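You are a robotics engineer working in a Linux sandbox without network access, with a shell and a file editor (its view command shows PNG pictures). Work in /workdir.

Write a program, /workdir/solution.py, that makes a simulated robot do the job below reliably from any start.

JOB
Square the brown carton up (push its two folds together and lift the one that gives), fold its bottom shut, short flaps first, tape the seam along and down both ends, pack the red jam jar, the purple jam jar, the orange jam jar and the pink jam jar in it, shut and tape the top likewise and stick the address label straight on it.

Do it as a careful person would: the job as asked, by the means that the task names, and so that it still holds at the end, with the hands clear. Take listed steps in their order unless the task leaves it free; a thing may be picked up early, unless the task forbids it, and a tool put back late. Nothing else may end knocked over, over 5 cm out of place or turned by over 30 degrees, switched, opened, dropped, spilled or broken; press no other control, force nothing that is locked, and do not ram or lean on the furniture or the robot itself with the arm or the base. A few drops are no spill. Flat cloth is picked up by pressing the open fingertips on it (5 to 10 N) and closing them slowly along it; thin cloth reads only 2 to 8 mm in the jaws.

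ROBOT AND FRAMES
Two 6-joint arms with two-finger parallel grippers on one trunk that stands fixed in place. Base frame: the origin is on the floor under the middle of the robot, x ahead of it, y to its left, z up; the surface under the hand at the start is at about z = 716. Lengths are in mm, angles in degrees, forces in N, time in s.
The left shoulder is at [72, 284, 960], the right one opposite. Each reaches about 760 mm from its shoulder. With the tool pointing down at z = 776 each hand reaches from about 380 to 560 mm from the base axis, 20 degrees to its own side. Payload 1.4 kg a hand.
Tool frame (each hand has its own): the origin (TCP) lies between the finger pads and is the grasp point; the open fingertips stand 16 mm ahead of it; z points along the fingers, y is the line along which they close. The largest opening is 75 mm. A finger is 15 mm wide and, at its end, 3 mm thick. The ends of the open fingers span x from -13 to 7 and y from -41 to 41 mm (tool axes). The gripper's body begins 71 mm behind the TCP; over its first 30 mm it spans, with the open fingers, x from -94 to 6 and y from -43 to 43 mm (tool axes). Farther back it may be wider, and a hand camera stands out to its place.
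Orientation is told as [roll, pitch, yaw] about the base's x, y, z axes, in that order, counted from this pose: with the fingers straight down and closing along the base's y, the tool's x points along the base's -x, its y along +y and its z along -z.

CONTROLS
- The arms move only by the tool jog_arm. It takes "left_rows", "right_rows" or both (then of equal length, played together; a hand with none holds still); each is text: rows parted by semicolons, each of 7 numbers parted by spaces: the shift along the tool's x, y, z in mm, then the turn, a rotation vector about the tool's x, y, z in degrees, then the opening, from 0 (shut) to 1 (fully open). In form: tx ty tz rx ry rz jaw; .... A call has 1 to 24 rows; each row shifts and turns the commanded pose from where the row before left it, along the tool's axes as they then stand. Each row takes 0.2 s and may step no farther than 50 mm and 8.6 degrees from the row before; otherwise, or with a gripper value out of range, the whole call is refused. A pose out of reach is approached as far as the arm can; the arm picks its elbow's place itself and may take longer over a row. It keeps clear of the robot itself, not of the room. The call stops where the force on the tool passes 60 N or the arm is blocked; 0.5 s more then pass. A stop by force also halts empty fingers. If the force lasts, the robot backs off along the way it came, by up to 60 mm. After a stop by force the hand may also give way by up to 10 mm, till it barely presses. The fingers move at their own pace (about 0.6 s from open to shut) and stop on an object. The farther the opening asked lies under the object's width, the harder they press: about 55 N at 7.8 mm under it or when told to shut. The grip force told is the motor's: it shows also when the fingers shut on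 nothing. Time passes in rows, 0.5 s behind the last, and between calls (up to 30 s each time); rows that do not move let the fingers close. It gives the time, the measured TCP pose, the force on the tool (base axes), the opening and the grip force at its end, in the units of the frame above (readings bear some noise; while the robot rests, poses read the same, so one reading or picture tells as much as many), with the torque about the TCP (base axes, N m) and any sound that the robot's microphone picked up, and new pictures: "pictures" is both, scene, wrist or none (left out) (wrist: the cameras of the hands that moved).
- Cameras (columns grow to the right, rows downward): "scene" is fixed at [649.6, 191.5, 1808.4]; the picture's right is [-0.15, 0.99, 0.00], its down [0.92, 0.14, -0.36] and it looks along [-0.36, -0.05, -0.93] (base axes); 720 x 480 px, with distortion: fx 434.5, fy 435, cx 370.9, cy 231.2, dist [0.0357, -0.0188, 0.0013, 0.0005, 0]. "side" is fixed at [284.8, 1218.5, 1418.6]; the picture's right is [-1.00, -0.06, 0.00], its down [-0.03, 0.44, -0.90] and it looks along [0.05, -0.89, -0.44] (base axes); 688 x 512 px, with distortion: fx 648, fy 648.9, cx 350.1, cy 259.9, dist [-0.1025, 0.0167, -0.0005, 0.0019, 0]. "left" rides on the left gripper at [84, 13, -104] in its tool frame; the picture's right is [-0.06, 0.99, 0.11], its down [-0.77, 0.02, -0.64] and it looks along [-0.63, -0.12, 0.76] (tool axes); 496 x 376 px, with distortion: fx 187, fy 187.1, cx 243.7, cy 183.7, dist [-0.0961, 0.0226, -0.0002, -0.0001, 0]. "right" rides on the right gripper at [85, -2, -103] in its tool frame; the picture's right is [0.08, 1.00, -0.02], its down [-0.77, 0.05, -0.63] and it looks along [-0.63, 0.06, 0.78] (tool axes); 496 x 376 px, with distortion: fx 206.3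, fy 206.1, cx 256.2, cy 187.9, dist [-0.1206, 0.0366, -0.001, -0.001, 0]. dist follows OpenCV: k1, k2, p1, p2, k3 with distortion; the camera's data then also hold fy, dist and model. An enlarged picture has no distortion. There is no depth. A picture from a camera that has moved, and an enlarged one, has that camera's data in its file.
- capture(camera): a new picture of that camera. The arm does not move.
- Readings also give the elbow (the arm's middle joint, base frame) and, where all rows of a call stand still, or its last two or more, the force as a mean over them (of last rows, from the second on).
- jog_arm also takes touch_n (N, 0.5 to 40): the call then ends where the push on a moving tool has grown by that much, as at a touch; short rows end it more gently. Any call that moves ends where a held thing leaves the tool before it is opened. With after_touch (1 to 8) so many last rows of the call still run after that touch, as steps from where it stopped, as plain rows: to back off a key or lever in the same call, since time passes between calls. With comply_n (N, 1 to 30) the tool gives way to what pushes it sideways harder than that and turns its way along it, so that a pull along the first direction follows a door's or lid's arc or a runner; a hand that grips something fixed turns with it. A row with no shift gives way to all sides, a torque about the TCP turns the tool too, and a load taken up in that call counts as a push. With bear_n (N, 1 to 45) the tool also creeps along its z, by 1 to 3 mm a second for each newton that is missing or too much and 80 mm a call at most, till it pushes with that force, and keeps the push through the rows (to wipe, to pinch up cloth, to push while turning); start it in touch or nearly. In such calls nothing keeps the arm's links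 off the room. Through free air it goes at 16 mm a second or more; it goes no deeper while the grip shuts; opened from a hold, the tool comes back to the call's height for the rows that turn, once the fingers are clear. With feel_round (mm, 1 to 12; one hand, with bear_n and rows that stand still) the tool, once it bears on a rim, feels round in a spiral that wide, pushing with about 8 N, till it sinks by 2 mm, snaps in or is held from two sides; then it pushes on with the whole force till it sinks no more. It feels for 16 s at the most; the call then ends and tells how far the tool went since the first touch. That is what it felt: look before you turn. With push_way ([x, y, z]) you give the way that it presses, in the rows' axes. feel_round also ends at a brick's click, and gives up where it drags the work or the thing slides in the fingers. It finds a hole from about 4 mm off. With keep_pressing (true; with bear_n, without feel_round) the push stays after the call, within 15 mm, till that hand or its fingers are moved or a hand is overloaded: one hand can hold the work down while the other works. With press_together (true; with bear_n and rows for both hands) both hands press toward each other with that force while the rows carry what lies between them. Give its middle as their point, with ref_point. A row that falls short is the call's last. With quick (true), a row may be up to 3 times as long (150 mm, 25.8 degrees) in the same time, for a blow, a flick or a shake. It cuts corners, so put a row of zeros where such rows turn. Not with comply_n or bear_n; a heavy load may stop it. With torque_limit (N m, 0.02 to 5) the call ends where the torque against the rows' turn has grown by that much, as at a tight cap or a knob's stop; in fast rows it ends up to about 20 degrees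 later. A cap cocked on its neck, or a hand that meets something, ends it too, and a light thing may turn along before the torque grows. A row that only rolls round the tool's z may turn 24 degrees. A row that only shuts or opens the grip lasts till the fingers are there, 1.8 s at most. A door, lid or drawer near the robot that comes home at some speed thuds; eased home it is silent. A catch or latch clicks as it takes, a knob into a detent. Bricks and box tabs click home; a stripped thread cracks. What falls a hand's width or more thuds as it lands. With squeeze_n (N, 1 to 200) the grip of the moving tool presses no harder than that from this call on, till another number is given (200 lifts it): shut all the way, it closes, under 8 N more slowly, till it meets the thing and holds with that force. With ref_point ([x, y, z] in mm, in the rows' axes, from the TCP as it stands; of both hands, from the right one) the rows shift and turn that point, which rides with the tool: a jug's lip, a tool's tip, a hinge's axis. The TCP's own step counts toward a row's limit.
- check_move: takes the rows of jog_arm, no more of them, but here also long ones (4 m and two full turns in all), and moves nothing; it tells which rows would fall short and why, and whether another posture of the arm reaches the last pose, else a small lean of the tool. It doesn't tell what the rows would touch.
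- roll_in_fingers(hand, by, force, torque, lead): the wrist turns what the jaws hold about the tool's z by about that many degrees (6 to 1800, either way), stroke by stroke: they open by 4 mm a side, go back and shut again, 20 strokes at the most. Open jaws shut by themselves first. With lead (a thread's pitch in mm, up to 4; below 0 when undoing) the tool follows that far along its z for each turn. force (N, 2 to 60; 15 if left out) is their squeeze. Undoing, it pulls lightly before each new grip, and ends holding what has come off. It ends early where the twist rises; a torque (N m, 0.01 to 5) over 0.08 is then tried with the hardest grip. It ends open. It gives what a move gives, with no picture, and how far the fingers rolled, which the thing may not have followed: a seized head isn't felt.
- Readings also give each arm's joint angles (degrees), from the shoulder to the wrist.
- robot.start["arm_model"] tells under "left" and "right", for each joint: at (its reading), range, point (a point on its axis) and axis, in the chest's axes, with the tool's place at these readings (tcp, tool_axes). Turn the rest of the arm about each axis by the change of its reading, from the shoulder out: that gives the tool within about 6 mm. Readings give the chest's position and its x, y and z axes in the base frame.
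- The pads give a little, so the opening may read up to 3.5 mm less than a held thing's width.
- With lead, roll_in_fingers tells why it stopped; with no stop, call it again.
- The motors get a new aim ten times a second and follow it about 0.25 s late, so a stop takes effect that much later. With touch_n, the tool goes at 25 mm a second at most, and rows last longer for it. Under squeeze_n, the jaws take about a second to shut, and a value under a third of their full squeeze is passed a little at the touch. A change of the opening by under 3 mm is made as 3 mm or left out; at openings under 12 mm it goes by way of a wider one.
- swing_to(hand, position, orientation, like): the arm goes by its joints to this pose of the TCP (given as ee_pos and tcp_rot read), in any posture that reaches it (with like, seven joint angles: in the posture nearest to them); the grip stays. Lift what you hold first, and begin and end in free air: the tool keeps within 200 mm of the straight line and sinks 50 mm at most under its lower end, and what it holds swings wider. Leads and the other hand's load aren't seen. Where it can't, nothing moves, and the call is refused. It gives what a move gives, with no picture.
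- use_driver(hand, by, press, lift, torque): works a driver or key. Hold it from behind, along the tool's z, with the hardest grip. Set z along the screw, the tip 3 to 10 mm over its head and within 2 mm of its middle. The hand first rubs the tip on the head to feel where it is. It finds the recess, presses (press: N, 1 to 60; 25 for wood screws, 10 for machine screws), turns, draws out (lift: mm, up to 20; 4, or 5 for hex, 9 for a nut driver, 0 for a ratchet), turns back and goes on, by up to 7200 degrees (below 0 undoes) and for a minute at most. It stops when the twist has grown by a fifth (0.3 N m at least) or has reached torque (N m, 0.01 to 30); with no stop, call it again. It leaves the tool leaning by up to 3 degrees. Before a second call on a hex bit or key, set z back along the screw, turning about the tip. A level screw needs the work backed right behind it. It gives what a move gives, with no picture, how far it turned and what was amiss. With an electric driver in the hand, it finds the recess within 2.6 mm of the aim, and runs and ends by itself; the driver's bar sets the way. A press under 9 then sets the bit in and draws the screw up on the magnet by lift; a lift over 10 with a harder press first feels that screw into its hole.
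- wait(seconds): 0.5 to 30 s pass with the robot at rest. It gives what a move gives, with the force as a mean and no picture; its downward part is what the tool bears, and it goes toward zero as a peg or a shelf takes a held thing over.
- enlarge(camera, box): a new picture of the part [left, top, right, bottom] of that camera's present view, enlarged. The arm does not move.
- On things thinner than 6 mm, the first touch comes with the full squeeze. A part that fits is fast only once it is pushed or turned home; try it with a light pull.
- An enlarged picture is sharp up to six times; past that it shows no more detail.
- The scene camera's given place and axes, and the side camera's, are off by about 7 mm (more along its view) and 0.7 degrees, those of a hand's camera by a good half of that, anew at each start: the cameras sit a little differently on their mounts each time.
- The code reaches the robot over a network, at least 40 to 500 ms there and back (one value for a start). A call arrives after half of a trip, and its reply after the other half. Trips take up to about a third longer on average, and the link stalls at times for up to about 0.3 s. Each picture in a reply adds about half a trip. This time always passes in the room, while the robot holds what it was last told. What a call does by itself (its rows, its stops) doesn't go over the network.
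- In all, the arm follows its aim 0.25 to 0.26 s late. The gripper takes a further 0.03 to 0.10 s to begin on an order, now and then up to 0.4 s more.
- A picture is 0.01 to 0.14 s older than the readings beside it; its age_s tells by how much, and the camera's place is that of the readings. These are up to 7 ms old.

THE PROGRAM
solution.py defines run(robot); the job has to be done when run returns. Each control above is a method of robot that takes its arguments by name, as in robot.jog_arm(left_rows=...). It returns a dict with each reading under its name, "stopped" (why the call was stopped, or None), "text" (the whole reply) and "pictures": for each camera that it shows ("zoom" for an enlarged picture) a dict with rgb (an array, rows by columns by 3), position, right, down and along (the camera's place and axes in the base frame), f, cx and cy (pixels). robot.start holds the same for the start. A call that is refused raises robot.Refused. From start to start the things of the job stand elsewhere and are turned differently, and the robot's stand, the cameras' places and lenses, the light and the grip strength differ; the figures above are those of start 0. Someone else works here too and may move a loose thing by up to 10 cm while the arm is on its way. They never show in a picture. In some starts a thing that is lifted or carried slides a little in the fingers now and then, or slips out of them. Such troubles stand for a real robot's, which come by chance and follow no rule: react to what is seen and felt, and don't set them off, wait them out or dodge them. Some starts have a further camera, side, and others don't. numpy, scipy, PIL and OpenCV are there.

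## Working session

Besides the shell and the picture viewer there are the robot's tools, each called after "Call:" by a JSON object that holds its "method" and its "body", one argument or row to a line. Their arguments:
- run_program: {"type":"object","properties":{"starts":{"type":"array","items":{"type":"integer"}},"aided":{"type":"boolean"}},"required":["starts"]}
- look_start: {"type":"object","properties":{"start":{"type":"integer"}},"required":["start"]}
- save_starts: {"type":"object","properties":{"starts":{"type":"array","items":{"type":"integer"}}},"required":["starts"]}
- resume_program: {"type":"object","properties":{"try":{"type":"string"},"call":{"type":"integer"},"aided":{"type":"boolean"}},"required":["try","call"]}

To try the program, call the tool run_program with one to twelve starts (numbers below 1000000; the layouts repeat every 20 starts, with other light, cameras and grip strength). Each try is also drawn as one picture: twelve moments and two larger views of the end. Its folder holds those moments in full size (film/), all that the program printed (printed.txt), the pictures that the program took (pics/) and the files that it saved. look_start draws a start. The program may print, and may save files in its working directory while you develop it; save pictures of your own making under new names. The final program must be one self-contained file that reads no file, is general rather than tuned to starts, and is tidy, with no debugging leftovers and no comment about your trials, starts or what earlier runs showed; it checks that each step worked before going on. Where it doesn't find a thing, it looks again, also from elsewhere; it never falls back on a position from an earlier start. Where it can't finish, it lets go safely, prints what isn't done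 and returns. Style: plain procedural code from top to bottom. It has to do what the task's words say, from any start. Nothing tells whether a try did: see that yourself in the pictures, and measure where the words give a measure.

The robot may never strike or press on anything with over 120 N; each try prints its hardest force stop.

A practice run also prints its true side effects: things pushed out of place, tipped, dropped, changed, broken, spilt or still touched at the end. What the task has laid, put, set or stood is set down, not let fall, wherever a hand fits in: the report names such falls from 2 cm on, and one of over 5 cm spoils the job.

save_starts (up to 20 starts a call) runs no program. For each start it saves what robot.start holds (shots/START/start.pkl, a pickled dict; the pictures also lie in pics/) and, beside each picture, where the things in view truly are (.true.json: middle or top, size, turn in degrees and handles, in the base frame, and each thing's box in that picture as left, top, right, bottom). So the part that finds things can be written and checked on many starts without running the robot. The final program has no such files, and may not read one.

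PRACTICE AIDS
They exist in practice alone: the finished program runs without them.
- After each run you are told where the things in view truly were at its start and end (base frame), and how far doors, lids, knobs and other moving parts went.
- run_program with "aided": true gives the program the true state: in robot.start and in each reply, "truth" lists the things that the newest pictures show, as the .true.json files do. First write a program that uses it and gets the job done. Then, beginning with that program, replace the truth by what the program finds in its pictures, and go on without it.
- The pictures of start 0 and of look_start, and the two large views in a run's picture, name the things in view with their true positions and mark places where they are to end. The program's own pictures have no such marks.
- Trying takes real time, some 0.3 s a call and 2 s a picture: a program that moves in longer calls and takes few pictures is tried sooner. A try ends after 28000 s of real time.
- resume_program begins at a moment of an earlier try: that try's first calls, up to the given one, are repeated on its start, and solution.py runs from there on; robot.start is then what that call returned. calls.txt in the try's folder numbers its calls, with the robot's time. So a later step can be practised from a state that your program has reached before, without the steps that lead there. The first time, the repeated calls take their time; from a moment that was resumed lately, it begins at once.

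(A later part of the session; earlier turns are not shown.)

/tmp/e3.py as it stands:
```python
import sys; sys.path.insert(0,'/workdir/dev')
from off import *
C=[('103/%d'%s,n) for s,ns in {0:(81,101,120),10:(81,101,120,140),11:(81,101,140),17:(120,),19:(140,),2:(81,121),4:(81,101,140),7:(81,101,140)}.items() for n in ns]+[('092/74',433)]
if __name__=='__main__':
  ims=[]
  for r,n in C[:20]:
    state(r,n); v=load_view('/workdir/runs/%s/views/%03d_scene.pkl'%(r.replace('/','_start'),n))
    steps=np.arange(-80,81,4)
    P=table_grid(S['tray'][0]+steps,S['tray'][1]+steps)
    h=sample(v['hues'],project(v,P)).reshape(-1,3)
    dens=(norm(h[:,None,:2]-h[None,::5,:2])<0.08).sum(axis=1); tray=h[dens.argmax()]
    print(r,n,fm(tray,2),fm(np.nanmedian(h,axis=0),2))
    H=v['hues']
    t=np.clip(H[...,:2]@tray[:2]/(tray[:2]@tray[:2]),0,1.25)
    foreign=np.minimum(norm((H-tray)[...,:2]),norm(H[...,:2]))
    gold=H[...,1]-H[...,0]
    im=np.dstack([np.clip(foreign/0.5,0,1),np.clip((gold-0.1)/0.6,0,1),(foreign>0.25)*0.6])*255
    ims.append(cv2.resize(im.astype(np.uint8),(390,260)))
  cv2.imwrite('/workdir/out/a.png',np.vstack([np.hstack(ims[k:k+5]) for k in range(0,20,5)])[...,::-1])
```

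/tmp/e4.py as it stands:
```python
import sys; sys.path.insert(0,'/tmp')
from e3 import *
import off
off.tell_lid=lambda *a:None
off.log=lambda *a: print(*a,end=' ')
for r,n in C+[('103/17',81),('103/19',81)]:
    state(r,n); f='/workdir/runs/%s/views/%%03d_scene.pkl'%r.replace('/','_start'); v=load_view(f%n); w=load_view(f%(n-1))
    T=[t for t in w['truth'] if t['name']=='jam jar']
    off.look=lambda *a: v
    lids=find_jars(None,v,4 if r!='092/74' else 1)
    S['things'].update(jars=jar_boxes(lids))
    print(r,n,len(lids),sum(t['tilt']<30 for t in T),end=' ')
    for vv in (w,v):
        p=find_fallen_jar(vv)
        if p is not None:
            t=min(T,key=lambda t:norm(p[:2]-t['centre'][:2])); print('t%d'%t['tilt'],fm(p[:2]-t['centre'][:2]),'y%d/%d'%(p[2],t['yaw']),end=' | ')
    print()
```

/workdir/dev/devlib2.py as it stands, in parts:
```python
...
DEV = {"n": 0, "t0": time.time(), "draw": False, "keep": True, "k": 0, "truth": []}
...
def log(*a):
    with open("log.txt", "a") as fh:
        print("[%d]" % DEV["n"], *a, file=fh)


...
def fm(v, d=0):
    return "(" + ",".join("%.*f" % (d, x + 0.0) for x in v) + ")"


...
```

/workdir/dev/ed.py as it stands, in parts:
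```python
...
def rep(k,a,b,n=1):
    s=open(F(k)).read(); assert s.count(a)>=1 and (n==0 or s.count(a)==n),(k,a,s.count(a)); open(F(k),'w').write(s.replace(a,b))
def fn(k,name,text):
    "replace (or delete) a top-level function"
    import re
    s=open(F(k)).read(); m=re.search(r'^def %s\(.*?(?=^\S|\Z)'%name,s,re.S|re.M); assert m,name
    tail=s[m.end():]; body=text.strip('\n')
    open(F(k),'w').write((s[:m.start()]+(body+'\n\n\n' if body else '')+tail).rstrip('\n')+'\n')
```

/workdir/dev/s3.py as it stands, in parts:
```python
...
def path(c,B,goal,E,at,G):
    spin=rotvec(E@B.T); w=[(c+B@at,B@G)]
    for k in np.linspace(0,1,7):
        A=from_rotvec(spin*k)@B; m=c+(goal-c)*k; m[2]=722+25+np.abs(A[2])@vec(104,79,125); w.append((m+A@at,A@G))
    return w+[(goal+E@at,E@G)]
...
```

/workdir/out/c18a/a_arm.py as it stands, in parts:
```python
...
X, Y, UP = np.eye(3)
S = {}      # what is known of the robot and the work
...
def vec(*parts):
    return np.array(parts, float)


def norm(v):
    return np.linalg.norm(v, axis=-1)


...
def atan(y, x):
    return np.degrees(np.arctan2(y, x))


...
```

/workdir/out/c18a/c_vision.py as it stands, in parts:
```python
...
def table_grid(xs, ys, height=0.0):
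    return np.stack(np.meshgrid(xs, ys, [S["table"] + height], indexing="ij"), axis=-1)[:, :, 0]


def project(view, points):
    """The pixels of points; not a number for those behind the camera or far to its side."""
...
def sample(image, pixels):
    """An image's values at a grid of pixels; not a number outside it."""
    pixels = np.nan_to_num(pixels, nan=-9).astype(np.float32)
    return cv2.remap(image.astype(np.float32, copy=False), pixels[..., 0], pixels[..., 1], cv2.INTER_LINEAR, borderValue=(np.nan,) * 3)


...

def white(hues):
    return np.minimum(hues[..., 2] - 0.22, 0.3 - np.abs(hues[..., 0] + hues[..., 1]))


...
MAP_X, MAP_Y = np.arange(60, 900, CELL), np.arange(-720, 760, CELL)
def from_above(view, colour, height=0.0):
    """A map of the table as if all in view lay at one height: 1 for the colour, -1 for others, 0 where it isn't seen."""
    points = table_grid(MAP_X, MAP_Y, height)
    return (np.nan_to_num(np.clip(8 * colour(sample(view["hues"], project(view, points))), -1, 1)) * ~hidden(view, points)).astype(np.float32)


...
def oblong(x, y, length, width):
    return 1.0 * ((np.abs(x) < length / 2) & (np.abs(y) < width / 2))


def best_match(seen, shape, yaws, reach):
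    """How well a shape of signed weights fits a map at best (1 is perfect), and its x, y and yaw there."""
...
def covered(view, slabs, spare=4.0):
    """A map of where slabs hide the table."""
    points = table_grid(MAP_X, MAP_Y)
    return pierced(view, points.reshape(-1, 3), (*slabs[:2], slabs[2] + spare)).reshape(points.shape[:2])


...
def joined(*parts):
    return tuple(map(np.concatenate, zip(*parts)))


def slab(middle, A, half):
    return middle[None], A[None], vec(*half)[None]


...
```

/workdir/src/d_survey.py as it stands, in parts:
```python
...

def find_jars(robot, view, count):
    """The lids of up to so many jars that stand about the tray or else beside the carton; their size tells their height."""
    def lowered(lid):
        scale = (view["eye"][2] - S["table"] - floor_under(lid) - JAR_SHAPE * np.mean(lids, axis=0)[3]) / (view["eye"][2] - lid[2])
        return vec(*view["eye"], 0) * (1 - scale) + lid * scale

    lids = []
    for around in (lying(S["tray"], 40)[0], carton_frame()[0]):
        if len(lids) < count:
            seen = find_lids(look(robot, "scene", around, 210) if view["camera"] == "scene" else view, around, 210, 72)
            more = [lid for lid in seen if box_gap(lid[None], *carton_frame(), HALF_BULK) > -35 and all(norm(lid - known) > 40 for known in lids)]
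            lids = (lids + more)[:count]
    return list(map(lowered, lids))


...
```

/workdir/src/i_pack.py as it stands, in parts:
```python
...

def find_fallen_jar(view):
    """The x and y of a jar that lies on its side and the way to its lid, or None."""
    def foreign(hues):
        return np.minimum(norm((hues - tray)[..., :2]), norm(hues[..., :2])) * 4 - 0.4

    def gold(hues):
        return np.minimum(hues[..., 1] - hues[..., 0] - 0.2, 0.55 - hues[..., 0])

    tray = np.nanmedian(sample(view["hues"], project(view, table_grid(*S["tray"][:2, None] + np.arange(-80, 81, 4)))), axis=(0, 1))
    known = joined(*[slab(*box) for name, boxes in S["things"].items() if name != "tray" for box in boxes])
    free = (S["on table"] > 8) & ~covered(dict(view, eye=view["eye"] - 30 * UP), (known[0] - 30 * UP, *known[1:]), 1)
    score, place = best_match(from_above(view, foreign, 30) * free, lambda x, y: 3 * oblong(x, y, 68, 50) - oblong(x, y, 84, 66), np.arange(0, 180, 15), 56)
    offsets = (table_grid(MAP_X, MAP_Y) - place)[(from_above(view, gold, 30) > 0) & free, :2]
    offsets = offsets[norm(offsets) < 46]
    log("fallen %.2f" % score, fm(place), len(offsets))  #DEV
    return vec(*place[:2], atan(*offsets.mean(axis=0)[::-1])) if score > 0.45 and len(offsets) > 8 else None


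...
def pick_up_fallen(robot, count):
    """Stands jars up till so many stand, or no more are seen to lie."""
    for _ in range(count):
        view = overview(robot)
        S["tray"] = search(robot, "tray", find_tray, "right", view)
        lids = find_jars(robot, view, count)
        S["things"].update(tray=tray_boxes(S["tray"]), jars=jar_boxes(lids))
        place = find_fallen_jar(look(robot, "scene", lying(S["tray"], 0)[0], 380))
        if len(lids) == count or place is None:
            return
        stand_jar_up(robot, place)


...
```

```bash
cd /workdir && grep -c "" runs/09[0-9]_*/log.txt runs/100_*/log.txt | awk -F: '$2>200' | wc -l; grep -h TROUBLE runs/08[5-9]_*/log.txt runs/09[0-9]_*/log.txt runs/100_*/log.txt | sed 's/^[^T]*TROUBLE//' | cut -c1-150 | sed 's/[0-9]\+/N/g' | sort | uniq -c | sort -rn | head -40
```

```text
79
     26  the flap does not fold shut_and_tape:N fold_flaps:N fold:N
     10  row N (row N: the arm would meet the other arm; short by N.N mm and N.N degrees) shut_and_tape:N tape_seam:N tape_near_half:N home_in:N 
      9  the long flap has slipped from the finger shut_and_tape:N fold_flaps:N
      9  stopped in row N (right hand): the held thing left the tool; the commanded pose is now the measured one <lambda>:N pack_jar:N take_jar:N wor
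      8  the thing does not stay in its place stick_label:N approach:N
      7  the tape gun was not found shut_and_tape:N tape_seam:N take_gun:N approach:N see_gun:N search:N
      7  the hand is held back shut_and_tape:N tape_seam:N tape_near_half:N home_in:N
      6  the label was not found stick_label:N see_label:N search:N
      5  the tape did not run from end to end shut_and_tape:N tape_seam:N
      5  the flap was missed shut_and_tape:N fold_flaps:N fold_short_flaps:N crease_near_flap:N pinch_flap:N
      4  the thing does not stay in its place shut_and_tape:N tape_seam:N take_gun:N approach:N
      4  the label is not straight on the carton stick_label:N check_label:N
      4  the flap does not fold shut_and_tape:N fold_flaps:N trap_short_flaps:N fold:N
      4  the flap does not fold shut_and_tape:N fold_flaps:N fold_short_flaps:N crease_near_flap:N fold:N
      4  the carton does not stand square shut_and_tape:N set_right:N
      4  stopped in row N (left hand): the force on the tool passed its limit at N N (the readings are from after the stop); the commanded pose is now the me
      4  row N (row N: the arm would meet the robot's body; short by N.N mm and N.N degrees) shut_and_tape:N tape_seam:N take_gun:N work:N move:N
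      3  the set of jars was not found <lambda>:N pack_jar:N take_jar:N see_jars:N search:N
      3  the jar does not stay in its place <lambda>:N pack_jar:N take_jar:N
      3  the flap was missed stand_up:N pinch_flap:N
      3  the flap does not fold shut_and_tape:N fold_flaps:N fold_short_flaps:N fold:N
      3  the carton was not found square_up:N see_lying:N see_carton:N
      3  row N (row N: the arm would meet the robot's body; short by N.N mm and N.N degrees) ready_gun:N take_gun:N work:N move:N play:N
      2  the long flaps do not lie flat shut_and_tape:N fold_flaps:N
      2  the hand is held back shut_and_tape:N tape_seam:N tape_far_half:N home_in:N
      2  the flaps are not shut shut_and_tape:N
      2  the fingers do not come down on both short flaps shut_and_tape:N fold_flaps:N fold_short_flaps:N
      2  the carton was not found shut_and_tape:N see_flaps:N see_standing:N see_carton:N
      2  the carton does not slide square_up:N slide_flat:N
      1  the hand is held back <lambda>:N pack_jar:N home_in:N
      1  the carton was not found shut_and_tape:N set_right:N see_standing:N see_carton:N
      1  the carton was not found shut_and_tape:N see_standing:N see_carton:N
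      1  the carton was not found shut_and_tape:N fold_flaps:N approach:N see_standing:N see_carton:N
      1  the carton has not turned over turn_over:N
      1  stopped in row N (right hand): the force on the tool passed its limit at N N (the readings are from after the stop); the commanded pose is now the m
      1  stopped in row N (left hand): the held thing left the tool; the commanded pose is now the measured one shut_and_tape:N tape_seam:N reach:N 
      1  stopped in row N (left hand): the held thing left the tool; the commanded pose is now the measured one shut_and_tape:N tape_seam:N lay_gun:N
      1  stopped in row N (left hand): the held thing left the tool; the commanded pose is now the measured one return_gun:N lay_gun:N reach:N swing:
      1  stopped in row N (left hand): the held thing left the tool; the commanded pose is now the measured one return_gun:N lay_gun:N reach:N swing
      1  stopped in row N (left hand): the arm was blocked (forearm on the other arm); the commanded pose is now the measured one shut_and_tape:N see_flaps
```

```bash
cd /workdir && grep -h " lid  *0\.\|^lid " runs/09[0-9]_*/log.txt runs/100_*/log.txt | head -3; grep -ho "lid  0\.[0-9]*" runs/09[0-9]_*/log.txt runs/100_*/log.txt | sort | uniq -c | awk '{printf "%s:%s ", $3, $1}'; echo; grep -c "lid  0\.\(4\|5\)" runs/09[0-9]_*/log.txt runs/100_*/log.txt | grep -v ":0"
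```

```text
[61] lid  0.80 (482.0,-282.0,790.9,26.0) #3 ERR (2,-1,-5)
[61] lid  0.78 (410.0,-233.0,790.9,27.0) #1 ERR (1,-1,-5)
[61] lid  0.76 (457.0,-357.0,790.9,26.5) #2 ERR (2,-1,-5)
0.53:2 0.54:1 0.55:1 0.56:3 0.59:2 0.60:5 0.61:4 0.62:19 0.63:6 0.64:7 0.65:13 0.66:12 0.67:13 0.68:44 0.69:44 0.70:37 0.71:56 0.72:122 0.73:123 0.74:127 0.75:126 0.76:122 0.77:114 0.78:81 0.79:115 0.80:133 0.81:125 0.82:108 0.83:104 0.84:93 0.85:145 0.86:106 0.87:84 0.88:47 0.89:32 0.90:30 0.91:18 0.92:12 0.93:1 
runs/090_start43/log.txt:1
runs/091_start52/log.txt:3
runs/092_start78/log.txt:1
runs/098_start98/log.txt:1
runs/100_start119/log.txt:3
```

```bash
cd /workdir && cat dev/ed.py | head -30; cat dev/rs; python3 - <<'E'
import sys; sys.path.insert(0,'dev')
from ed import *
fn('i','find_fallen_jar','''def find_fallen_jar(view):
    """The x and y of a jar that lies on its side and the way to its lid, or None."""
    def foreign(hues):
        return np.minimum(norm((hues - tray)[..., :2]), norm(hues[..., :2])) * 4 - 0.4

    tray = np.nanmedian(sample(view["hues"], project(view, table_grid(*S["tray"][:2, None] + np.arange(-80, 81, 4)))), axis=(0, 1))
    known = joined(*[slab(*box) for name, boxes in S["things"].items() if name != "tray" for box in boxes])
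    free = (S["on table"] > -12) & ~covered(dict(view, eye=view["eye"] - 30 * UP), (known[0] - 30 * UP, *known[1:]), 1)
    lid = (from_above(view, gold, 30) > 0) & free
    free &= cv2.blur(1.0 * lid, (41, 41)) * 41 ** 2 > 8
    score, place = best_match(from_above(view, foreign, 30) * free, lambda x, y: 3 * oblong(x, y, 68, 50) - oblong(x, y, 84, 66), np.arange(0, 180, 15), 56)
    offsets = (table_grid(MAP_X, MAP_Y) - place)[lid, :2]
    offsets = offsets[norm(offsets) < 46]
    log("fallen %.2f" % score, fm(place), len(offsets))  #DEV
    return vec(*place[:2], atan(*offsets.mean(axis=0)[::-1])) if score > 0.45 and len(offsets) > 8 else None
''')
rep('c','''def white(hues):''','''def gold(hues):
    return np.minimum(hues[..., 1] - hues[..., 0] - 0.2, 0.55 - hues[..., 0])


def white(hues):''')
rep('d','def find_jars(robot, view, count):','def find_jars(robot, view, count, clearness=0.48):')
rep('d','else view, around, 210, 72)','else view, around, 210, 72, clearness=clearness)')
rep('i','lids = find_jars(robot, view, count)','lids = find_jars(robot, view, count, 0.58)')
E
sed -i "s/lids=find_jars(None,v,4 if r!='092\/74' else 1)/lids=find_jars(None,v,4 if r!='092\/74' else 1,0.58)/; s/for vv in (w,v)/for vv in (v,)/" /tmp/e4.py; python3 /tmp/e4.py
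```

```text
import glob
def F(k): return glob.glob('/workdir/src/%s_*.py'%k)[0] if len(k)==1 else '/workdir/'+k
def rep(k,a,b,n=1):
    s=open(F(k)).read(); assert s.count(a)>=1 and (n==0 or s.count(a)==n),(k,a,s.count(a)); open(F(k),'w').write(s.replace(a,b))
def fn(k,name,text):
    "replace (or delete) a top-level function"
    import re
    s=open(F(k)).read(); m=re.search(r'^def %s\(.*?(?=^\S|\Z)'%name,s,re.S|re.M); assert m,name
    tail=s[m.end():]; body=text.strip('\n')
    open(F(k),'w').write((s[:m.start()]+(body+'\n\n\n' if body else '')+tail).rstrip('\n')+'\n')
#!/bin/bash
# usage: rs "RUN/START@CALL ..." "statements"
cd /workdir
python3 - "$@" <<'P'
import sys
ms,st=sys.argv[1:3]
M=[]
for m in ms.split():
    r,c=m.replace("/","_start").split("@")
    clock=[float(l.split()[1]) for l in open(f"runs/{r}/calls.txt") if l.split()[0]==c][0]
    M.append((clock,r,int(c)))
body="\n".join("        "+l for l in st.split("\n"))
open('/tmp/drv.py','w').write(f'''

def run(robot):
    robot = begin(robot, min({M!r}, key=lambda m: abs(m[0] - robot.start["clock"]))[1:])
    try:
{body}
    except Trouble as t:
        log("TROUBLE", t, where(t))
    print("calls", DEV["n"], "real", round(time.time() - DEV["t0"]))
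''')
print(M)
P
./mk dev/d2.py /tmp/drv.py
103/0 81 3 3 fallen 0.69 (256,-324,60) 85 t81 (2,14) y72/-7 | 
103/0 101 2 2 fallen 0.75 (360,-336,60) 80 t90 (2,14) y53/154 | 
103/0 120 1 1 fallen 0.74 (352,-336,45) 86 t81 (4,13) y38/-161 | 
103/10 81 3 3 fallen 0.75 (372,-84,0) 18 t102 (7,-3) y176/-7 | 
103/10 101 2 2 fallen 0.78 (408,-176,150) 37 t90 (-4,-4) y135/-118 | 
103/10 120 1 1 fallen 0.79 (408,-176,150) 44 t90 (-4,-4) y139/-118 | 
103/10 140 0 0 fallen 0.79 (408,-176,150) 41 t90 (-4,-4) y142/-118 | 
103/11 81 3 3 fallen 0.76 (356,-500,60) 23 t90 (-3,-8) y66/152 | 
103/11 101 2 2 fallen 0.76 (400,-516,30) 13 t90 (5,4) y-140/-57 | 
103/11 140 1 1 fallen 0.80 (348,-492,60) 28 t90 (0,-5) y65/149 | 
103/17 120 3 3 fallen 0.71 (424,-364,105) 30 t82 (1,8) y115/17 | 
103/19 140 3 3 fallen 0.76 (388,-264,165) 44 t84 (3,2) y169/73 | 
103/2 81 3 3 fallen 0.80 (304,-148,0) 29 t90 (7,3) y-164/-83 | 
103/2 121 2 2 fallen 0.80 (304,-148,0) 29 t90 (7,3) y-164/-83 | 
103/4 81 3 3 fallen 0.59 (544,-188,135) 34 t90 (3,-11) y126/33 | 
103/4 101 2 2 fallen 0.73 (276,-336,30) 31 t90 (-2,-3) y32/118 | 
103/4 140 1 1 fallen 0.73 (276,-336,30) 33 t90 (-2,-3) y31/119 | 
103/7 81 3 3 fallen 0.72 (312,-468,120) 41 t90 (-5,3) y125/-150 | 
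103/7 101 2 2 fallen 0.81 (384,-520,15) 24 t90 (1,-2) y-164/-83 | 
103/7 140 1 1 fallen 0.87 (396,-524,0) 34 t90 (1,-1) y179/-92 | 
092/74 433 0 3 fallen 0.82 (408,-408,90) 34 t90 (1,-3) y97/-177 | 
103/17 81 4 4 fallen 0.16 (788,-412,90) 18 
103/19 81 4 4 fallen 0.00 (60,-720,165) 0 
```

```bash
cd /workdir && cat src/e_plan.py; dev/rs "103/19@140 103/7@81 103/17@120 103/10@81 103/0@81 103/11@81 103/2@81 103/4@81" 'pick_up_fallen(robot,4)'; grep -A12 "def peek_jars" dev/devlib2.py
```

```text
# ---------------------------------------------------------------- holds, and places that leave room for them

def hold(hand, point, R, jaw=0.0, push=0 * UP, at=FINGERTIP):
    """What a hand is to do, told in the axes of the thing that it works on."""
    return hand, point, R, jaw, push, at


def shifted(holds, by, back=0.0):
    """Holds moved aside and drawn back along the fingers, without their push."""
    return [hold(hand, point + by - back * R[:, 2], R, jaw, at=at) for hand, point, R, jaw, _, at in holds]


def opposed(left, right, squeeze):
    """Two holds that also squeeze along the level line between them."""
    line = unit((right[1] - left[1]) * (1, 1, 0)) * squeeze
    return [(*one[:4], one[4] + side * line, one[5]) for one, side in ((left, 1), (right, -1))]


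ROOM = (0 * X, np.eye(3))


def moved(frame, holds):
    """Holds on a thing, told in the axes in which its frame is."""
    origin, A = frame
    return [(hand, origin + A @ point, A @ R, jaw, A @ push, at) for hand, point, R, jaw, push, at in holds]


def waypoints(frame, holds):
    ways = {}
    for one in moved(frame, holds):
        ways.setdefault(one[0], []).append(tip(*one))
    return ways


def reach(robot, frame, holds, **options):
    """Swings the hands to a hold each."""
    swing(robot, **{hand: way[0] for hand, way in waypoints(frame, holds).items()}, **options)


def work(robot, frame, *stages, step=12.0, **options):
    """Moves the hands through their holds, stage by stage."""
    move(robot, **waypoints(frame, sum(stages, [])), step=step, **options)


def lag_of(frame, one):
    """How far a hand has yet to go to a hold."""
    return one[1] - (fingertip(one[0], one[5]) - frame[0]) @ frame[1]


def home_in(robot, frame, holds, touch=0 * X, step=8.0, **options):
    """Moves a hand through holds and on, till it has made up its lag behind the last one.
    Gives the frame, moved to where the hand met the thing in the direction of a touch."""
    hand, point, R, jaw, push, at = holds[-1]
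    work(robot, frame, holds, step=step, **options)
    lead = 0 * X
    for _ in range(4):
        lag = lag_of(frame, holds[-1])
        met = touch * (lag @ touch)
        log("   lag", fm(lag))  #DEV
        if norm(lag) > 45:
            break
        if norm(lag - met) < 6:
            return frame[0] - frame[1] @ met, frame[1]
        lead = lead + 0.8 * (lag - met)
        work(robot, frame, [hold(hand, point + lead, R, jaw, push, at)], step=step)
    if norm(lag - met) > 15:
        raise Trouble("the hand is held back")
    return frame[0] - frame[1] @ met, frame[1]


def approach(robot, frame, holds, locate):
    """Brings the hands near a thing and looks again from there, till it has stayed where it was. Gives its frame."""
    for _ in range(4):
        reach(robot, frame, holds)
        before, frame = frame, locate(robot)
        if norm(frame[0] - before[0]) < 10 and norm(rotvec(before[1].T @ frame[1])) < 6:
            reach(robot, frame, holds)
            return frame
    raise Trouble("the thing does not stay in its place")


def take_up(frame, holds, spheres, weight=0.0, middle=FINGERTIP):
    """Notes what a hand has taken with a hold: its balls and middle in the tool's axes, and where it can be put back."""
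    hand = holds[0][0]
    S["load"][hand], S["taken"][hand] = (spheres, weight * UP, middle), moved(frame, holds)


def let_loose(hand):
    S["load"][hand] = EMPTY
    S["taken"].pop(hand, None)


def sweep(first, last, step=8):
    return np.linspace(first, last, 2 + int(abs(last - first) / step))


def grid(*ranges):
    return np.stack(np.meshgrid(*ranges, indexing="ij"), axis=-1).reshape(-1, len(ranges)).astype(float)


def placed(places, local):
    """Balls given in a thing's own axes, for each x, y and yaw of it on the table."""
    return carried(places * (1, 1, 0) + UP * S["table"], about(2, places[..., 2]), local)


def best_place(places, bulk, stages, but=(), cost=0.0, leeway=15):
    """The place of a thing that leaves most room round its bulk and for the hands at the stages of a step, and that room.
    Degrees to a joint's limit count like millimetres. Hands that may lean have some leeway at the beam."""
    A, spheres = about(2, places[:, 2]), placed(places, bulk)

    def postures(hand, point, R, jaw, push, at):
        q = joints(hand, places * (1, 1, 0) + UP * S["table"] + A @ (point - R @ at), A @ R)
        return hand, q, q + give(hand, q, push * UP, at), jaw

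    stages = [[postures(*one) for one in stage] for stage in stages]
    least = np.vstack([room(spheres, None, but)[1:], (on_map(S["on table"], spheres) + 6 * bulk[:, 2]).min(axis=1),
                       *[slack(q).min(axis=1) + 20 for stage in stages for _, _, q, _ in stage]]).min(axis=0).clip(None, 30)
    checked = np.zeros(len(places), bool)
    while not checked[best := (least - cost).argmax()]:
        some = np.argsort(np.where(checked, np.inf, cost - least))[:60]
        checked[some] = True
        for stage in stages:
            arms, asked = [balls(hand, q[some], jaw) for hand, q, _, jaw in stage], [(hand, q[some], jaw) for hand, _, q, jaw in stage]
            gaps = [room(arm, None, but)[2:] for arm in arms] + [box_gap(balls(*one), *beam(one[0])) + leeway for one in asked]
            gaps += [balls_gap(*arms) + 14, arms_gap(asked)] if len(arms) == 2 else []
            least[some] = np.vstack([least[some], *gaps]).min(axis=0)
    return places[best], least[best]


def ease(holds, but=("carton",)):
    """The least room that holds, told in the room's axes, leave the hands."""
    arms = [(hand, joints(hand, point - R @ at, R), jaw) for hand, point, R, jaw, _, at in holds]
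    return min(min(slack(q).min() + 20, room(balls(hand, q, jaw), hand, but)[1:].min() + 10) for hand, q, jaw in arms)


def easiest(options, stages_of, enough=25):
    """The first option whose stages leave the hands enough room, or else most."""
    return max(options, key=lambda option: min(ease(sum(stages_of(option), [])), enough))
[(212.6, '103_start19', 140), (130.3, '103_start7', 81), (181.6, '103_start17', 120), (120.9, '103_start10', 81), (145.3, '103_start0', 81), (115.9, '103_start11', 81), (157.2, '103_start2', 81), (118.5, '103_start4', 81)]
def peek_jars(robot, tag, frame=None):
    o = []
    if DEV.get("peek", True) and "truth" in robot.start:
        look(robot, "right")
        p, R = pose("right")
        for k, t in enumerate(t for t in DEV["truth"] if t["name"] == "jam jar"):
            if norm(t["centre"] - p) < 50: o += ["in hand #%d" % k, fm((t["centre"] - p) @ R)]
            if frame and norm(t["centre"] - frame[0]) < 110: o += [fm((t["centre"] - frame[0]) @ frame[1]) + "t%.0f z%.0f" % (t["tilt"], t["foot_top_z"][0] - S["table"])]
    log("@", tag, *o, "g%.1f" % opening("right"), "F", fm(felt("right")))


def peek_label(robot, tag, frame=None):
    o = []
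```

Call:
{"method": "resume_program", "body": {
  "try": "103_start7",
  "call": 81,
  "aided": true
}}

```text
start 7: the program ran to its end; ended at 170 s after 24 calls; force stops 0; side effects: jam peach on the floor; picture: runs/104_start7/film.png
truly, at the start (base frame, mm): brown carton middle [425.0, -54.0, 725.0], turned -115.0 degrees; jam jar middle [414.0, -411.0, 763.0], turned 178.0 degrees; brown carton inside top [387.0, -36.0, 802.0], turned -115.0 degrees; jam jar middle [430.0, -516.0, 763.0], turned -149.0 degrees; jam jar middle [326.0, -513.0, 763.0], turned 113.0 degrees; jam jar middle [331.0, -434.0, 763.0], turned -36.0 degrees; address label middle [481.0, 346.0, 799.0], turned -104.0 degrees; label feeder middle [506.0, 340.0, 761.0], turned -104.0 degrees; red tape gun middle [456.0, 195.0, 752.0], turned -5.0 degrees; hand towel middle [174.0, -869.0, 884.0], its own corners [[5.0, -1082.0, 884.0], [303.0, -1104.0, 884.0], [338.0, -663.0, 884.0], [40.0, -641.0, 884.0]], 100% lying open; soap bar drawer middle [210.0, -808.0, 779.0], slid to 0.0 (shut 0.0, open 270.0); jar tray middle [375.0, -462.0, 729.0], turned 176.0 degrees; brown carton left bottom flap middle [361.0, 4.0, 732.0], turned to 0.0 degrees (shut 90.0, open 0.0); brown carton front bottom flap middle [347.0, -17.0, 725.0], turned to 0.0 degrees (shut 90.0, open 0.0)
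truly, at the end (base frame, mm): brown carton middle [425.0, -54.0, 725.0], turned -115.0 degrees; jam jar middle [413.0, -411.0, 763.0], turned 178.0 degrees; brown carton inside top [387.0, -36.0, 802.0], turned -115.0 degrees; jam jar middle [430.0, -516.0, 763.0], turned -149.0 degrees; jam jar middle [37.0, -422.0, 30.0], turned 30.0 degrees; jam jar middle [346.0, -400.0, 763.0], turned -29.0 degrees; address label middle [481.0, 346.0, 799.0], turned -104.0 degrees; hand towel middle [174.0, -869.0, 884.0], its own corners [[5.0, -1082.0, 884.0], [303.0, -1104.0, 884.0], [338.0, -663.0, 884.0], [40.0, -641.0, 884.0]], 100% lying open; soap bar drawer middle [210.0, -808.0, 779.0], slid to 0.0 (shut 0.0, open 270.0); jar tray middle [375.0, -462.0, 729.0], turned 176.0 degrees
truly, parts that move: soap bar drawer slides from 0 (shut) to 270 (open) mm: 0 at the start, 0 to 0 on the way, 0 at the end; brown carton left bottom flap turns from 90 (shut) to 0 (open) degrees: 0 at the start, 0 to 0 on the way, 0 at the end; brown carton front bottom flap turns from 90 (shut) to 0 (open) degrees: 0 at the start, 0 to 0 on the way, 0 at the end; brown carton right top flap turns from 90 (shut) to 0 (open) degrees: -0 at the start, -0 to -0 on the way, -0 at the end; brown carton back top flap turns from 90 (shut) to 0 (open) degrees: 0 at the start, 0 to 0 on the way, 0 at the end; brown carton right wall turns from 90 (shut) to 0 (open) degrees: 2 at the start, 2 to 2 on the way, 2 at the end; brown carton back wall turns from 90 (shut) to 0 (open) degrees: 178 at the start, 178 to 178 on the way, 178 at the end; brown carton right bottom flap turns from 90 (shut) to 0 (open) degrees: -0 at the start, -0 to -0 on the way, -0 at the end
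calls 105 real 173
```

```bash
cd /workdir && cut -c1-220 runs/104_start7/log.txt | tail -40; cat runs/104_start7/calls.txt | tail -24 | cut -c1-100
```

```text
[83] tray (0.95,372.00,-460.00,-3.00,188.00)
[84] lid  0.84 (429.0,-517.0,796.4,24.5) #1 ERR (-1,-1,-2)
[84] lid  0.80 (412.0,-411.0,796.4,24.5) #0 ERR (-2,0,-2)
[84] lid  0.79 (348.0,-420.0,796.4,24.5) #3 ERR (-2,0,-2)
[86] fallen 0.70 (316,-480,120) 36
[88]    lag (-0,2,-2)
[91] @ across 1 21 in hand #2 (0,2,4) g51.7 F (0,-0,-1)
[94]    renew r 18 (0.1,0.0,-1.1) (0.0,0.1,-0.0)
[97]    >> right hand out of reach, approached as far as the arm can: row 2 (row 2: the arm would meet the robot's body; short by 4.0 mm and 0.0 degrees)
[97]    >> heard: thud
[98]    >> right hand out of reach, approached as far as the arm can: row 1 (row 1: the arm would meet the robot's body; short by 15.0 mm and 0.0 degrees)
[101]    renew r inf (-0.8,1.4,1.5) (0.0,0.0,0.0)
[102] tray (0.95,372.00,-460.00,-3.00,188.00)
[103] lid  0.83 (429.0,-517.0,796.4,24.5) #1 ERR (-1,-1,-2)
[103] lid  0.80 (412.0,-411.0,796.4,24.5) #0 ERR (-1,0,-2)
[103] lid  0.77 (344.0,-400.0,796.4,25.0) #3 ERR (-2,0,-2)
[105] fallen 0.37 (724,-468,90) 46
82 131.4 s jog_arm
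83 131.6 s capture
84 133.7 s enlarge
85 134.4 s enlarge
86 135.0 s enlarge
87 139.4 s jog_arm
88 141.0 s jog_arm
89 143.1 s jog_arm
90 144.8 s jog_arm
91 145.0 s capture
92 147.2 s jog_arm
93 152.2 s jog_arm
94 153.1 s swing_to
95 156.2 s jog_arm
96 157.7 s jog_arm
97 158.8 s jog_arm
98 159.7 s jog_arm
99 161.4 s jog_arm
100 165.4 s jog_arm
101 166.3 s swing_to
102 166.5 s capture
103 168.8 s enlarge
104 169.4 s enlarge
105 170.0 s enlarge
```

View /workdir/runs/104_start7/film.png

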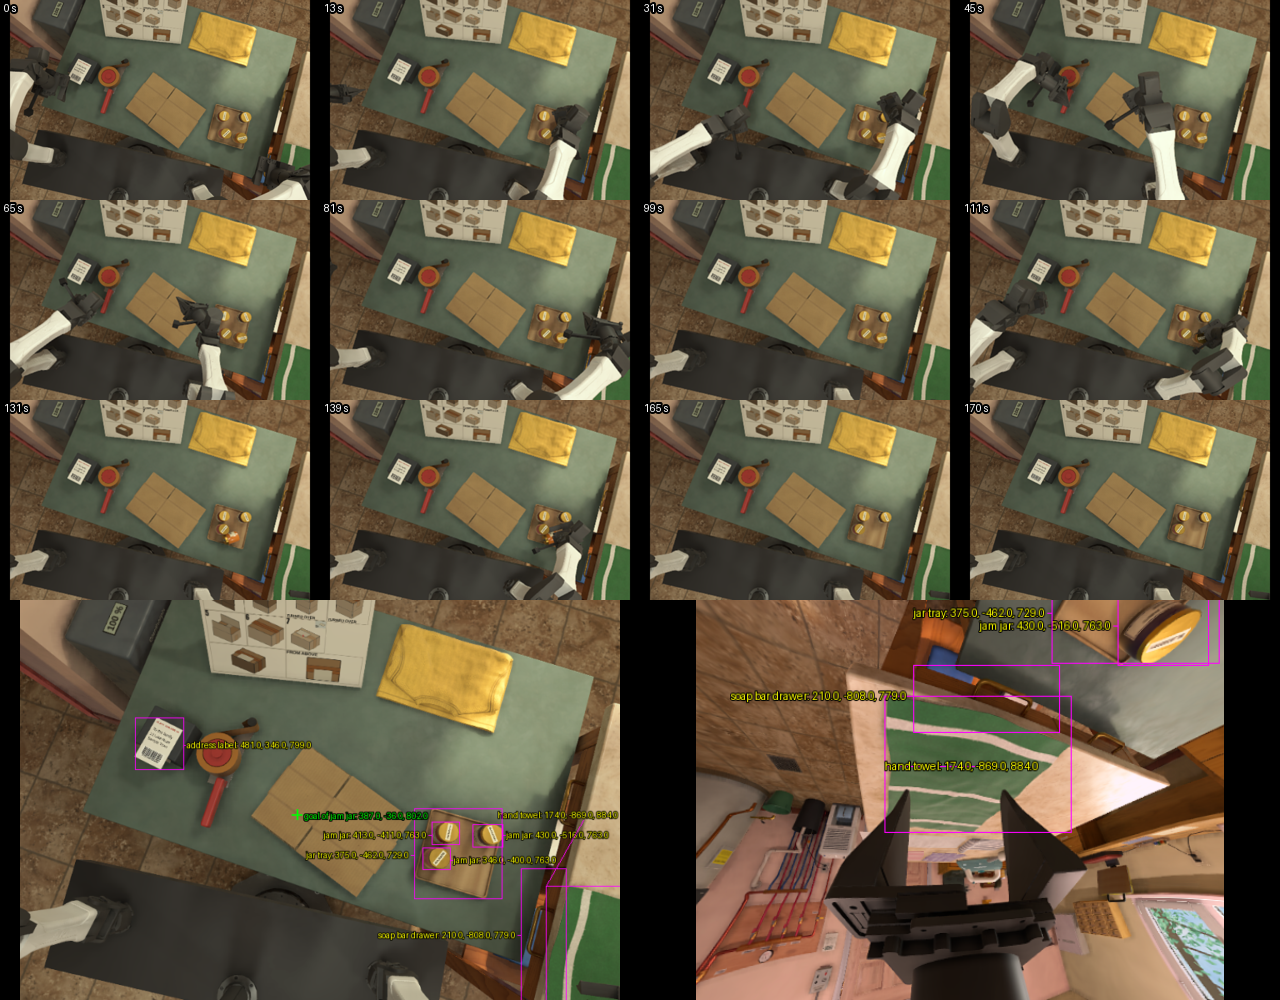

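```bash
cd /workdir && python3 dev/tr.py 104/7 92 100 | cut -c1-200; cat src/a_arm.py | sed -n 1,202p
```

```text
92 l (-576,-546,300) aim (-575,-547,301) F (0,0,0) r (353,74,88) aim (355,76,91) F (-0,0,1)
93 l (-576,-546,300) aim (-575,-547,301) F (0,0,0) r (425,-10,101) aim (426,-8,102) F (-0,2,-1)
94 l (-576,-546,300) aim (-575,-547,301) F (0,0,0) r (425,-10,100) aim (426,-8,102) F (0,1,0)
95 l (-576,-546,300) aim (-575,-547,301) F (0,0,0) r (425,-11,30) aim (426,-8,32) F (-0,2,-1)
96 l (-576,-546,300) aim (-575,-547,301) F (0,0,0) r (425,-10,29) aim (426,-8,32) F (0,-0,1)
97 l (-576,-546,300) aim (-575,-547,301) F (0,0,0) r (427,-11,43) aim (427,-11,49) F (1,-6,5)
98 l (-576,-546,300) aim (-575,-547,301) F (0,0,0) r (427,-12,43) aim (427,-11,49) F (1,-5,5)
99 l (-576,-546,300) aim (-575,-547,301) F (0,0,0) r (430,-21,111) aim (432,-21,116) F (1,-6,5)
100 l (-576,-546,300) aim (-575,-547,301) F (0,0,0) r (581,-39,303) aim (580,-41,307) F (-1,-1,2)
"""Squares up a carton, tapes its bottom, packs four jam jars, tapes its top and sticks the label on."""
import itertools
import math
import re

import cv2
import numpy as np
from scipy.optimize import least_squares
from scipy.spatial.transform import Rotation

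HANDS = ("left", "right")
X, Y, UP = np.eye(3)
S = {}      # what is known of the robot and the work


class Trouble(Exception):
    """A step that could not be done."""


# ---------------------------------------------------------------- geometry

def vec(*parts):
    return np.array(parts, float)


def norm(v):
    return np.linalg.norm(v, axis=-1)


def unit(v):
    return v / np.maximum(norm(v), 1e-9)[..., None]


def sin(angle):
    return np.sin(np.radians(angle))


def cos(angle):
    return np.cos(np.radians(angle))


def atan(y, x):
    return np.degrees(np.arctan2(y, x))


def wrap(angle, period=360.0):
    return (angle + period / 2) % period - period / 2


def rotvec(R):
    return np.degrees(cv2.Rodrigues(R)[0].ravel())


def from_rotvec(v):
    return cv2.Rodrigues(np.radians(v))[0]


def turn(axis, angle):
    return from_rotvec(unit(axis) * angle)


def about(k, angles):
    """Rotations about the k-th axis, one for each angle."""
    R = np.zeros(np.shape(angles) + (3, 3))
    i, j, c, s = (k + 1) % 3, (k + 2) % 3, cos(angles), sin(angles)
    R[..., k, k], R[..., i, i], R[..., j, j], R[..., j, i], R[..., i, j] = 1, c, c, s, -s
    return R


def axes(z, x):
    """Tool axes with the fingers along z and the tool's x nearest to the given way."""
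    z = unit(z)
    x = unit(x - z * (x @ z))
    return np.column_stack([x, np.cross(z, x), z])


def lean(way, angle, x):
    """Tool axes with the fingers turned by an angle from straight down toward a level way."""
    return axes(unit(way) * sin(angle) - UP * cos(angle), x)


def box_gap(spheres, middle, A, half):
    """The least distance from balls (x, y, z, radius) to a box."""
    d = np.abs((spheres[..., :3] - middle) @ A) - half
    return (norm(np.maximum(d, 0)) + np.minimum(d.max(axis=-1), 0) - spheres[..., 3]).min(axis=-1)


def balls_gap(one, other):
    one, other = one[..., :, None, :], other[..., None, :, :]
    return (norm(one[..., :3] - other[..., :3]) - one[..., 3] - other[..., 3]).min(axis=(-1, -2))


# ---------------------------------------------------------------- the arms

DOWN_POSE = np.diag([-1.0, 1.0, -1.0])
BASE = {"left": vec(60, 300, 960), "right": vec(60, -300, 960)}
LOWEST, HIGHEST = vec(-140, -88, 16, -88, 2, -118), vec(140, 118, 175, 88, 178, 118)
SPRINGS = vec(80, 80, 80, 10, 10, 10)       # N m for a radian that a joint gives
FINGERTIP = vec(0, 0, 16)
BEAM = (vec(30, 0, 862), vec(140, 410, 32))
EMPTY = (np.zeros((0, 4)), 0 * UP, FINGERTIP)       # a hand's load: its balls, the force that bears it, and where
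HAND_BALLS = np.array([(0, 0, 4, 10), (-10, 0, -20, 18), (-16, 0, -46, 23), (-48, 0, -44, 22), (-78, 0, -56, 22),
                       (-12, 26, -75, 19), (-12, -26, -75, 19), (-76, 26, -75, 19), (-76, -26, -75, 19),
                       (-44, 0, -105, 32), (-44, 0, -140, 31), (-44, 0, -172, 31),
                       (25, 0, -118, 10), (55, 0, -118, 10), (91, 0, -116, 22)], float)
WRIST_BALLS = np.array([(68, 0, -4, 32), (67, 0, 20, 32), (27, 0, 60, 32), (0, 0, 74, 46)], float)
FOREARM_BALLS = np.array([(10, 0, 35, 38), (10, 0, 70, 33), (0, 0, 125, 39), (0, 40, 195, 40), (0, -40, 195, 40), (-48, 26, 233, 47), (-48, -26, 233, 47)], float)
ARM, LIMB = slice(19, 34), slice(34)        # which balls cover an arm without and with its hand


def other(hand):
    return HANDS[hand == "left"]


def joints(hand, p, R):
    """Joint angles for a tool pose; out of reach, the elbow is told beyond its limit."""
    origin, tilt = S["base"][hand]
    w = (p - 166.3 * R[..., 2] - 44 * R[..., 0] - origin) @ tilt
    swivel = atan(w[..., 1], w[..., 0])
    A = about(2, -swivel) @ tilt.T @ R
    pitch = atan(-A[..., 0, 2], -A[..., 2, 2])
    side = np.degrees(np.arcsin(np.clip(A[..., 1, 2], -1, 1)))
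    B = DOWN_POSE @ about(0, -side) @ about(1, -pitch) @ A
    r, h = np.hypot(w[..., 0], w[..., 1]) - 20 + 74 * sin(pitch), w[..., 2] + 74 * cos(pitch)
    d = np.hypot(r, h)
    bend = np.degrees(np.arccos(np.clip((d * d - 264 ** 2 - 252.24 ** 2) / (2 * 264 * 252.24), -1, 1)))
    shoulder = atan(r, h) - atan(252.24 * sin(bend), 264 + 252.24 * cos(bend))
    elbow = bend + 13.76 - np.maximum(d - 516.24, 0) / 4
    return np.stack([swivel, shoulder, elbow, 180 + pitch - shoulder - elbow, 90 - side, atan(B[..., 1, 0], B[..., 0, 0])], axis=-1)


def links(hand, q):
    """The elbow, and the places and axes of the forearm's end, the wrist and the tool."""
    origin, tilt = S["base"][hand]
    swivel = tilt @ about(2, q[..., 0])
    elbow = origin + 20 * swivel[..., 0] + 264 * (swivel @ about(1, q[..., 1]))[..., 2]
    F = swivel @ about(1, q[..., 1] + q[..., 2] - 180)
    knuckle, A = elbow + F @ vec(60, 0, -245), F @ about(1, q[..., 3])
    wrist = knuckle - 74 * A[..., 2]
    R = A @ about(0, 90 - q[..., 4]) @ DOWN_POSE @ about(2, q[..., 5])
    return elbow, (knuckle, F), (wrist, A), (wrist + 166.3 * R[..., 2] + 44 * R[..., 0], R)


def forward(hand, q):
    return links(hand, q)[3]


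def margin(q):
    """Degrees left to the nearest joint limit."""
    return np.minimum(q - LOWEST, HIGHEST - q).min(axis=-1)


def carried(origin, A, local):
    """Balls (x, y, z, radius) given in a frame, told in the room's axes."""
    middles = origin[..., None, :] + local[:, :3] @ np.swapaxes(A, -1, -2)
    return np.concatenate([middles, np.broadcast_to(local[:, 3:], middles.shape[:-1] + (1,))], axis=-1)


def balls(hand, q, jaw=0.0):
    """Balls that cover a hand, its arm, and what it holds."""
    elbow, forearm, wrist, tool = links(hand, q)
    spread = vec(0, 37 * jaw, 0, 0)
    parts = [carried(*tool, np.vstack([HAND_BALLS[:4] + spread, HAND_BALLS[:4] - spread, HAND_BALLS[4:]])),
             carried(*wrist, WRIST_BALLS), carried(*forearm, FOREARM_BALLS)]
    parts += [carried(elbow + t * (BASE[hand] - elbow), np.eye(3), vec(0, 0, 0, 44)[None]) for t in (0.2, 0.4, 0.6, 0.8)]
    return np.concatenate(parts + [carried(*tool, S["load"][hand][0])], axis=-2)


def jacobian(hand, q, at):
    """Metres for a radian that a point of the tool moves with each joint."""
    p, R = forward(hand, q[..., None, :] + 0.01 * np.eye(7, 6))
    point = p + R @ at
    return (point[..., :6, :] - point[..., 6:, :]) / 1000 / math.radians(0.01)


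def give(hand, q, push, at):
    """By how much the soft joints give when a point of the tool pushes with a force."""
    return np.degrees(jacobian(hand, q, at) @ push / SPRINGS)


def misread(hand, q):
    """By how much the joints' true angles differ from the motors': an offset, and the play that the arm's weight takes up."""
    _, (knuckle, _), (wrist, A), (p, R) = links(hand, q)
    palm = p + R @ vec(-36, 0, -100)
    levers = [(np.cross(UP, palm - hinge) * axis).sum(axis=-1) for hinge, axis in ((knuckle, A[..., 1]), (wrist, -A[..., 0]), (wrist, R[..., 2]))]
    return S["offsets"][hand] + 0.25 * np.tanh(np.stack(levers, axis=-1) / vec(10, 12, 6)) @ np.eye(6)[3:]


def rectified(hand, p, R):
    """A pose told by the robot, moved along with the arm's true base."""
    origin, tilt = S["base"][hand]
    return origin + tilt @ (p - BASE[hand]), tilt @ R


def motor_angles(hand):
    R = Rotation.from_euler("xyz", S["reading"][hand + "_tcp_rot"], degrees=True).as_matrix() @ DOWN_POSE
    return joints(hand, *rectified(hand, vec(*S["reading"][hand + "_ee_pos"]), R))


def posture(hand):
    q = motor_angles(hand)
    return q + misread(hand, q)
```

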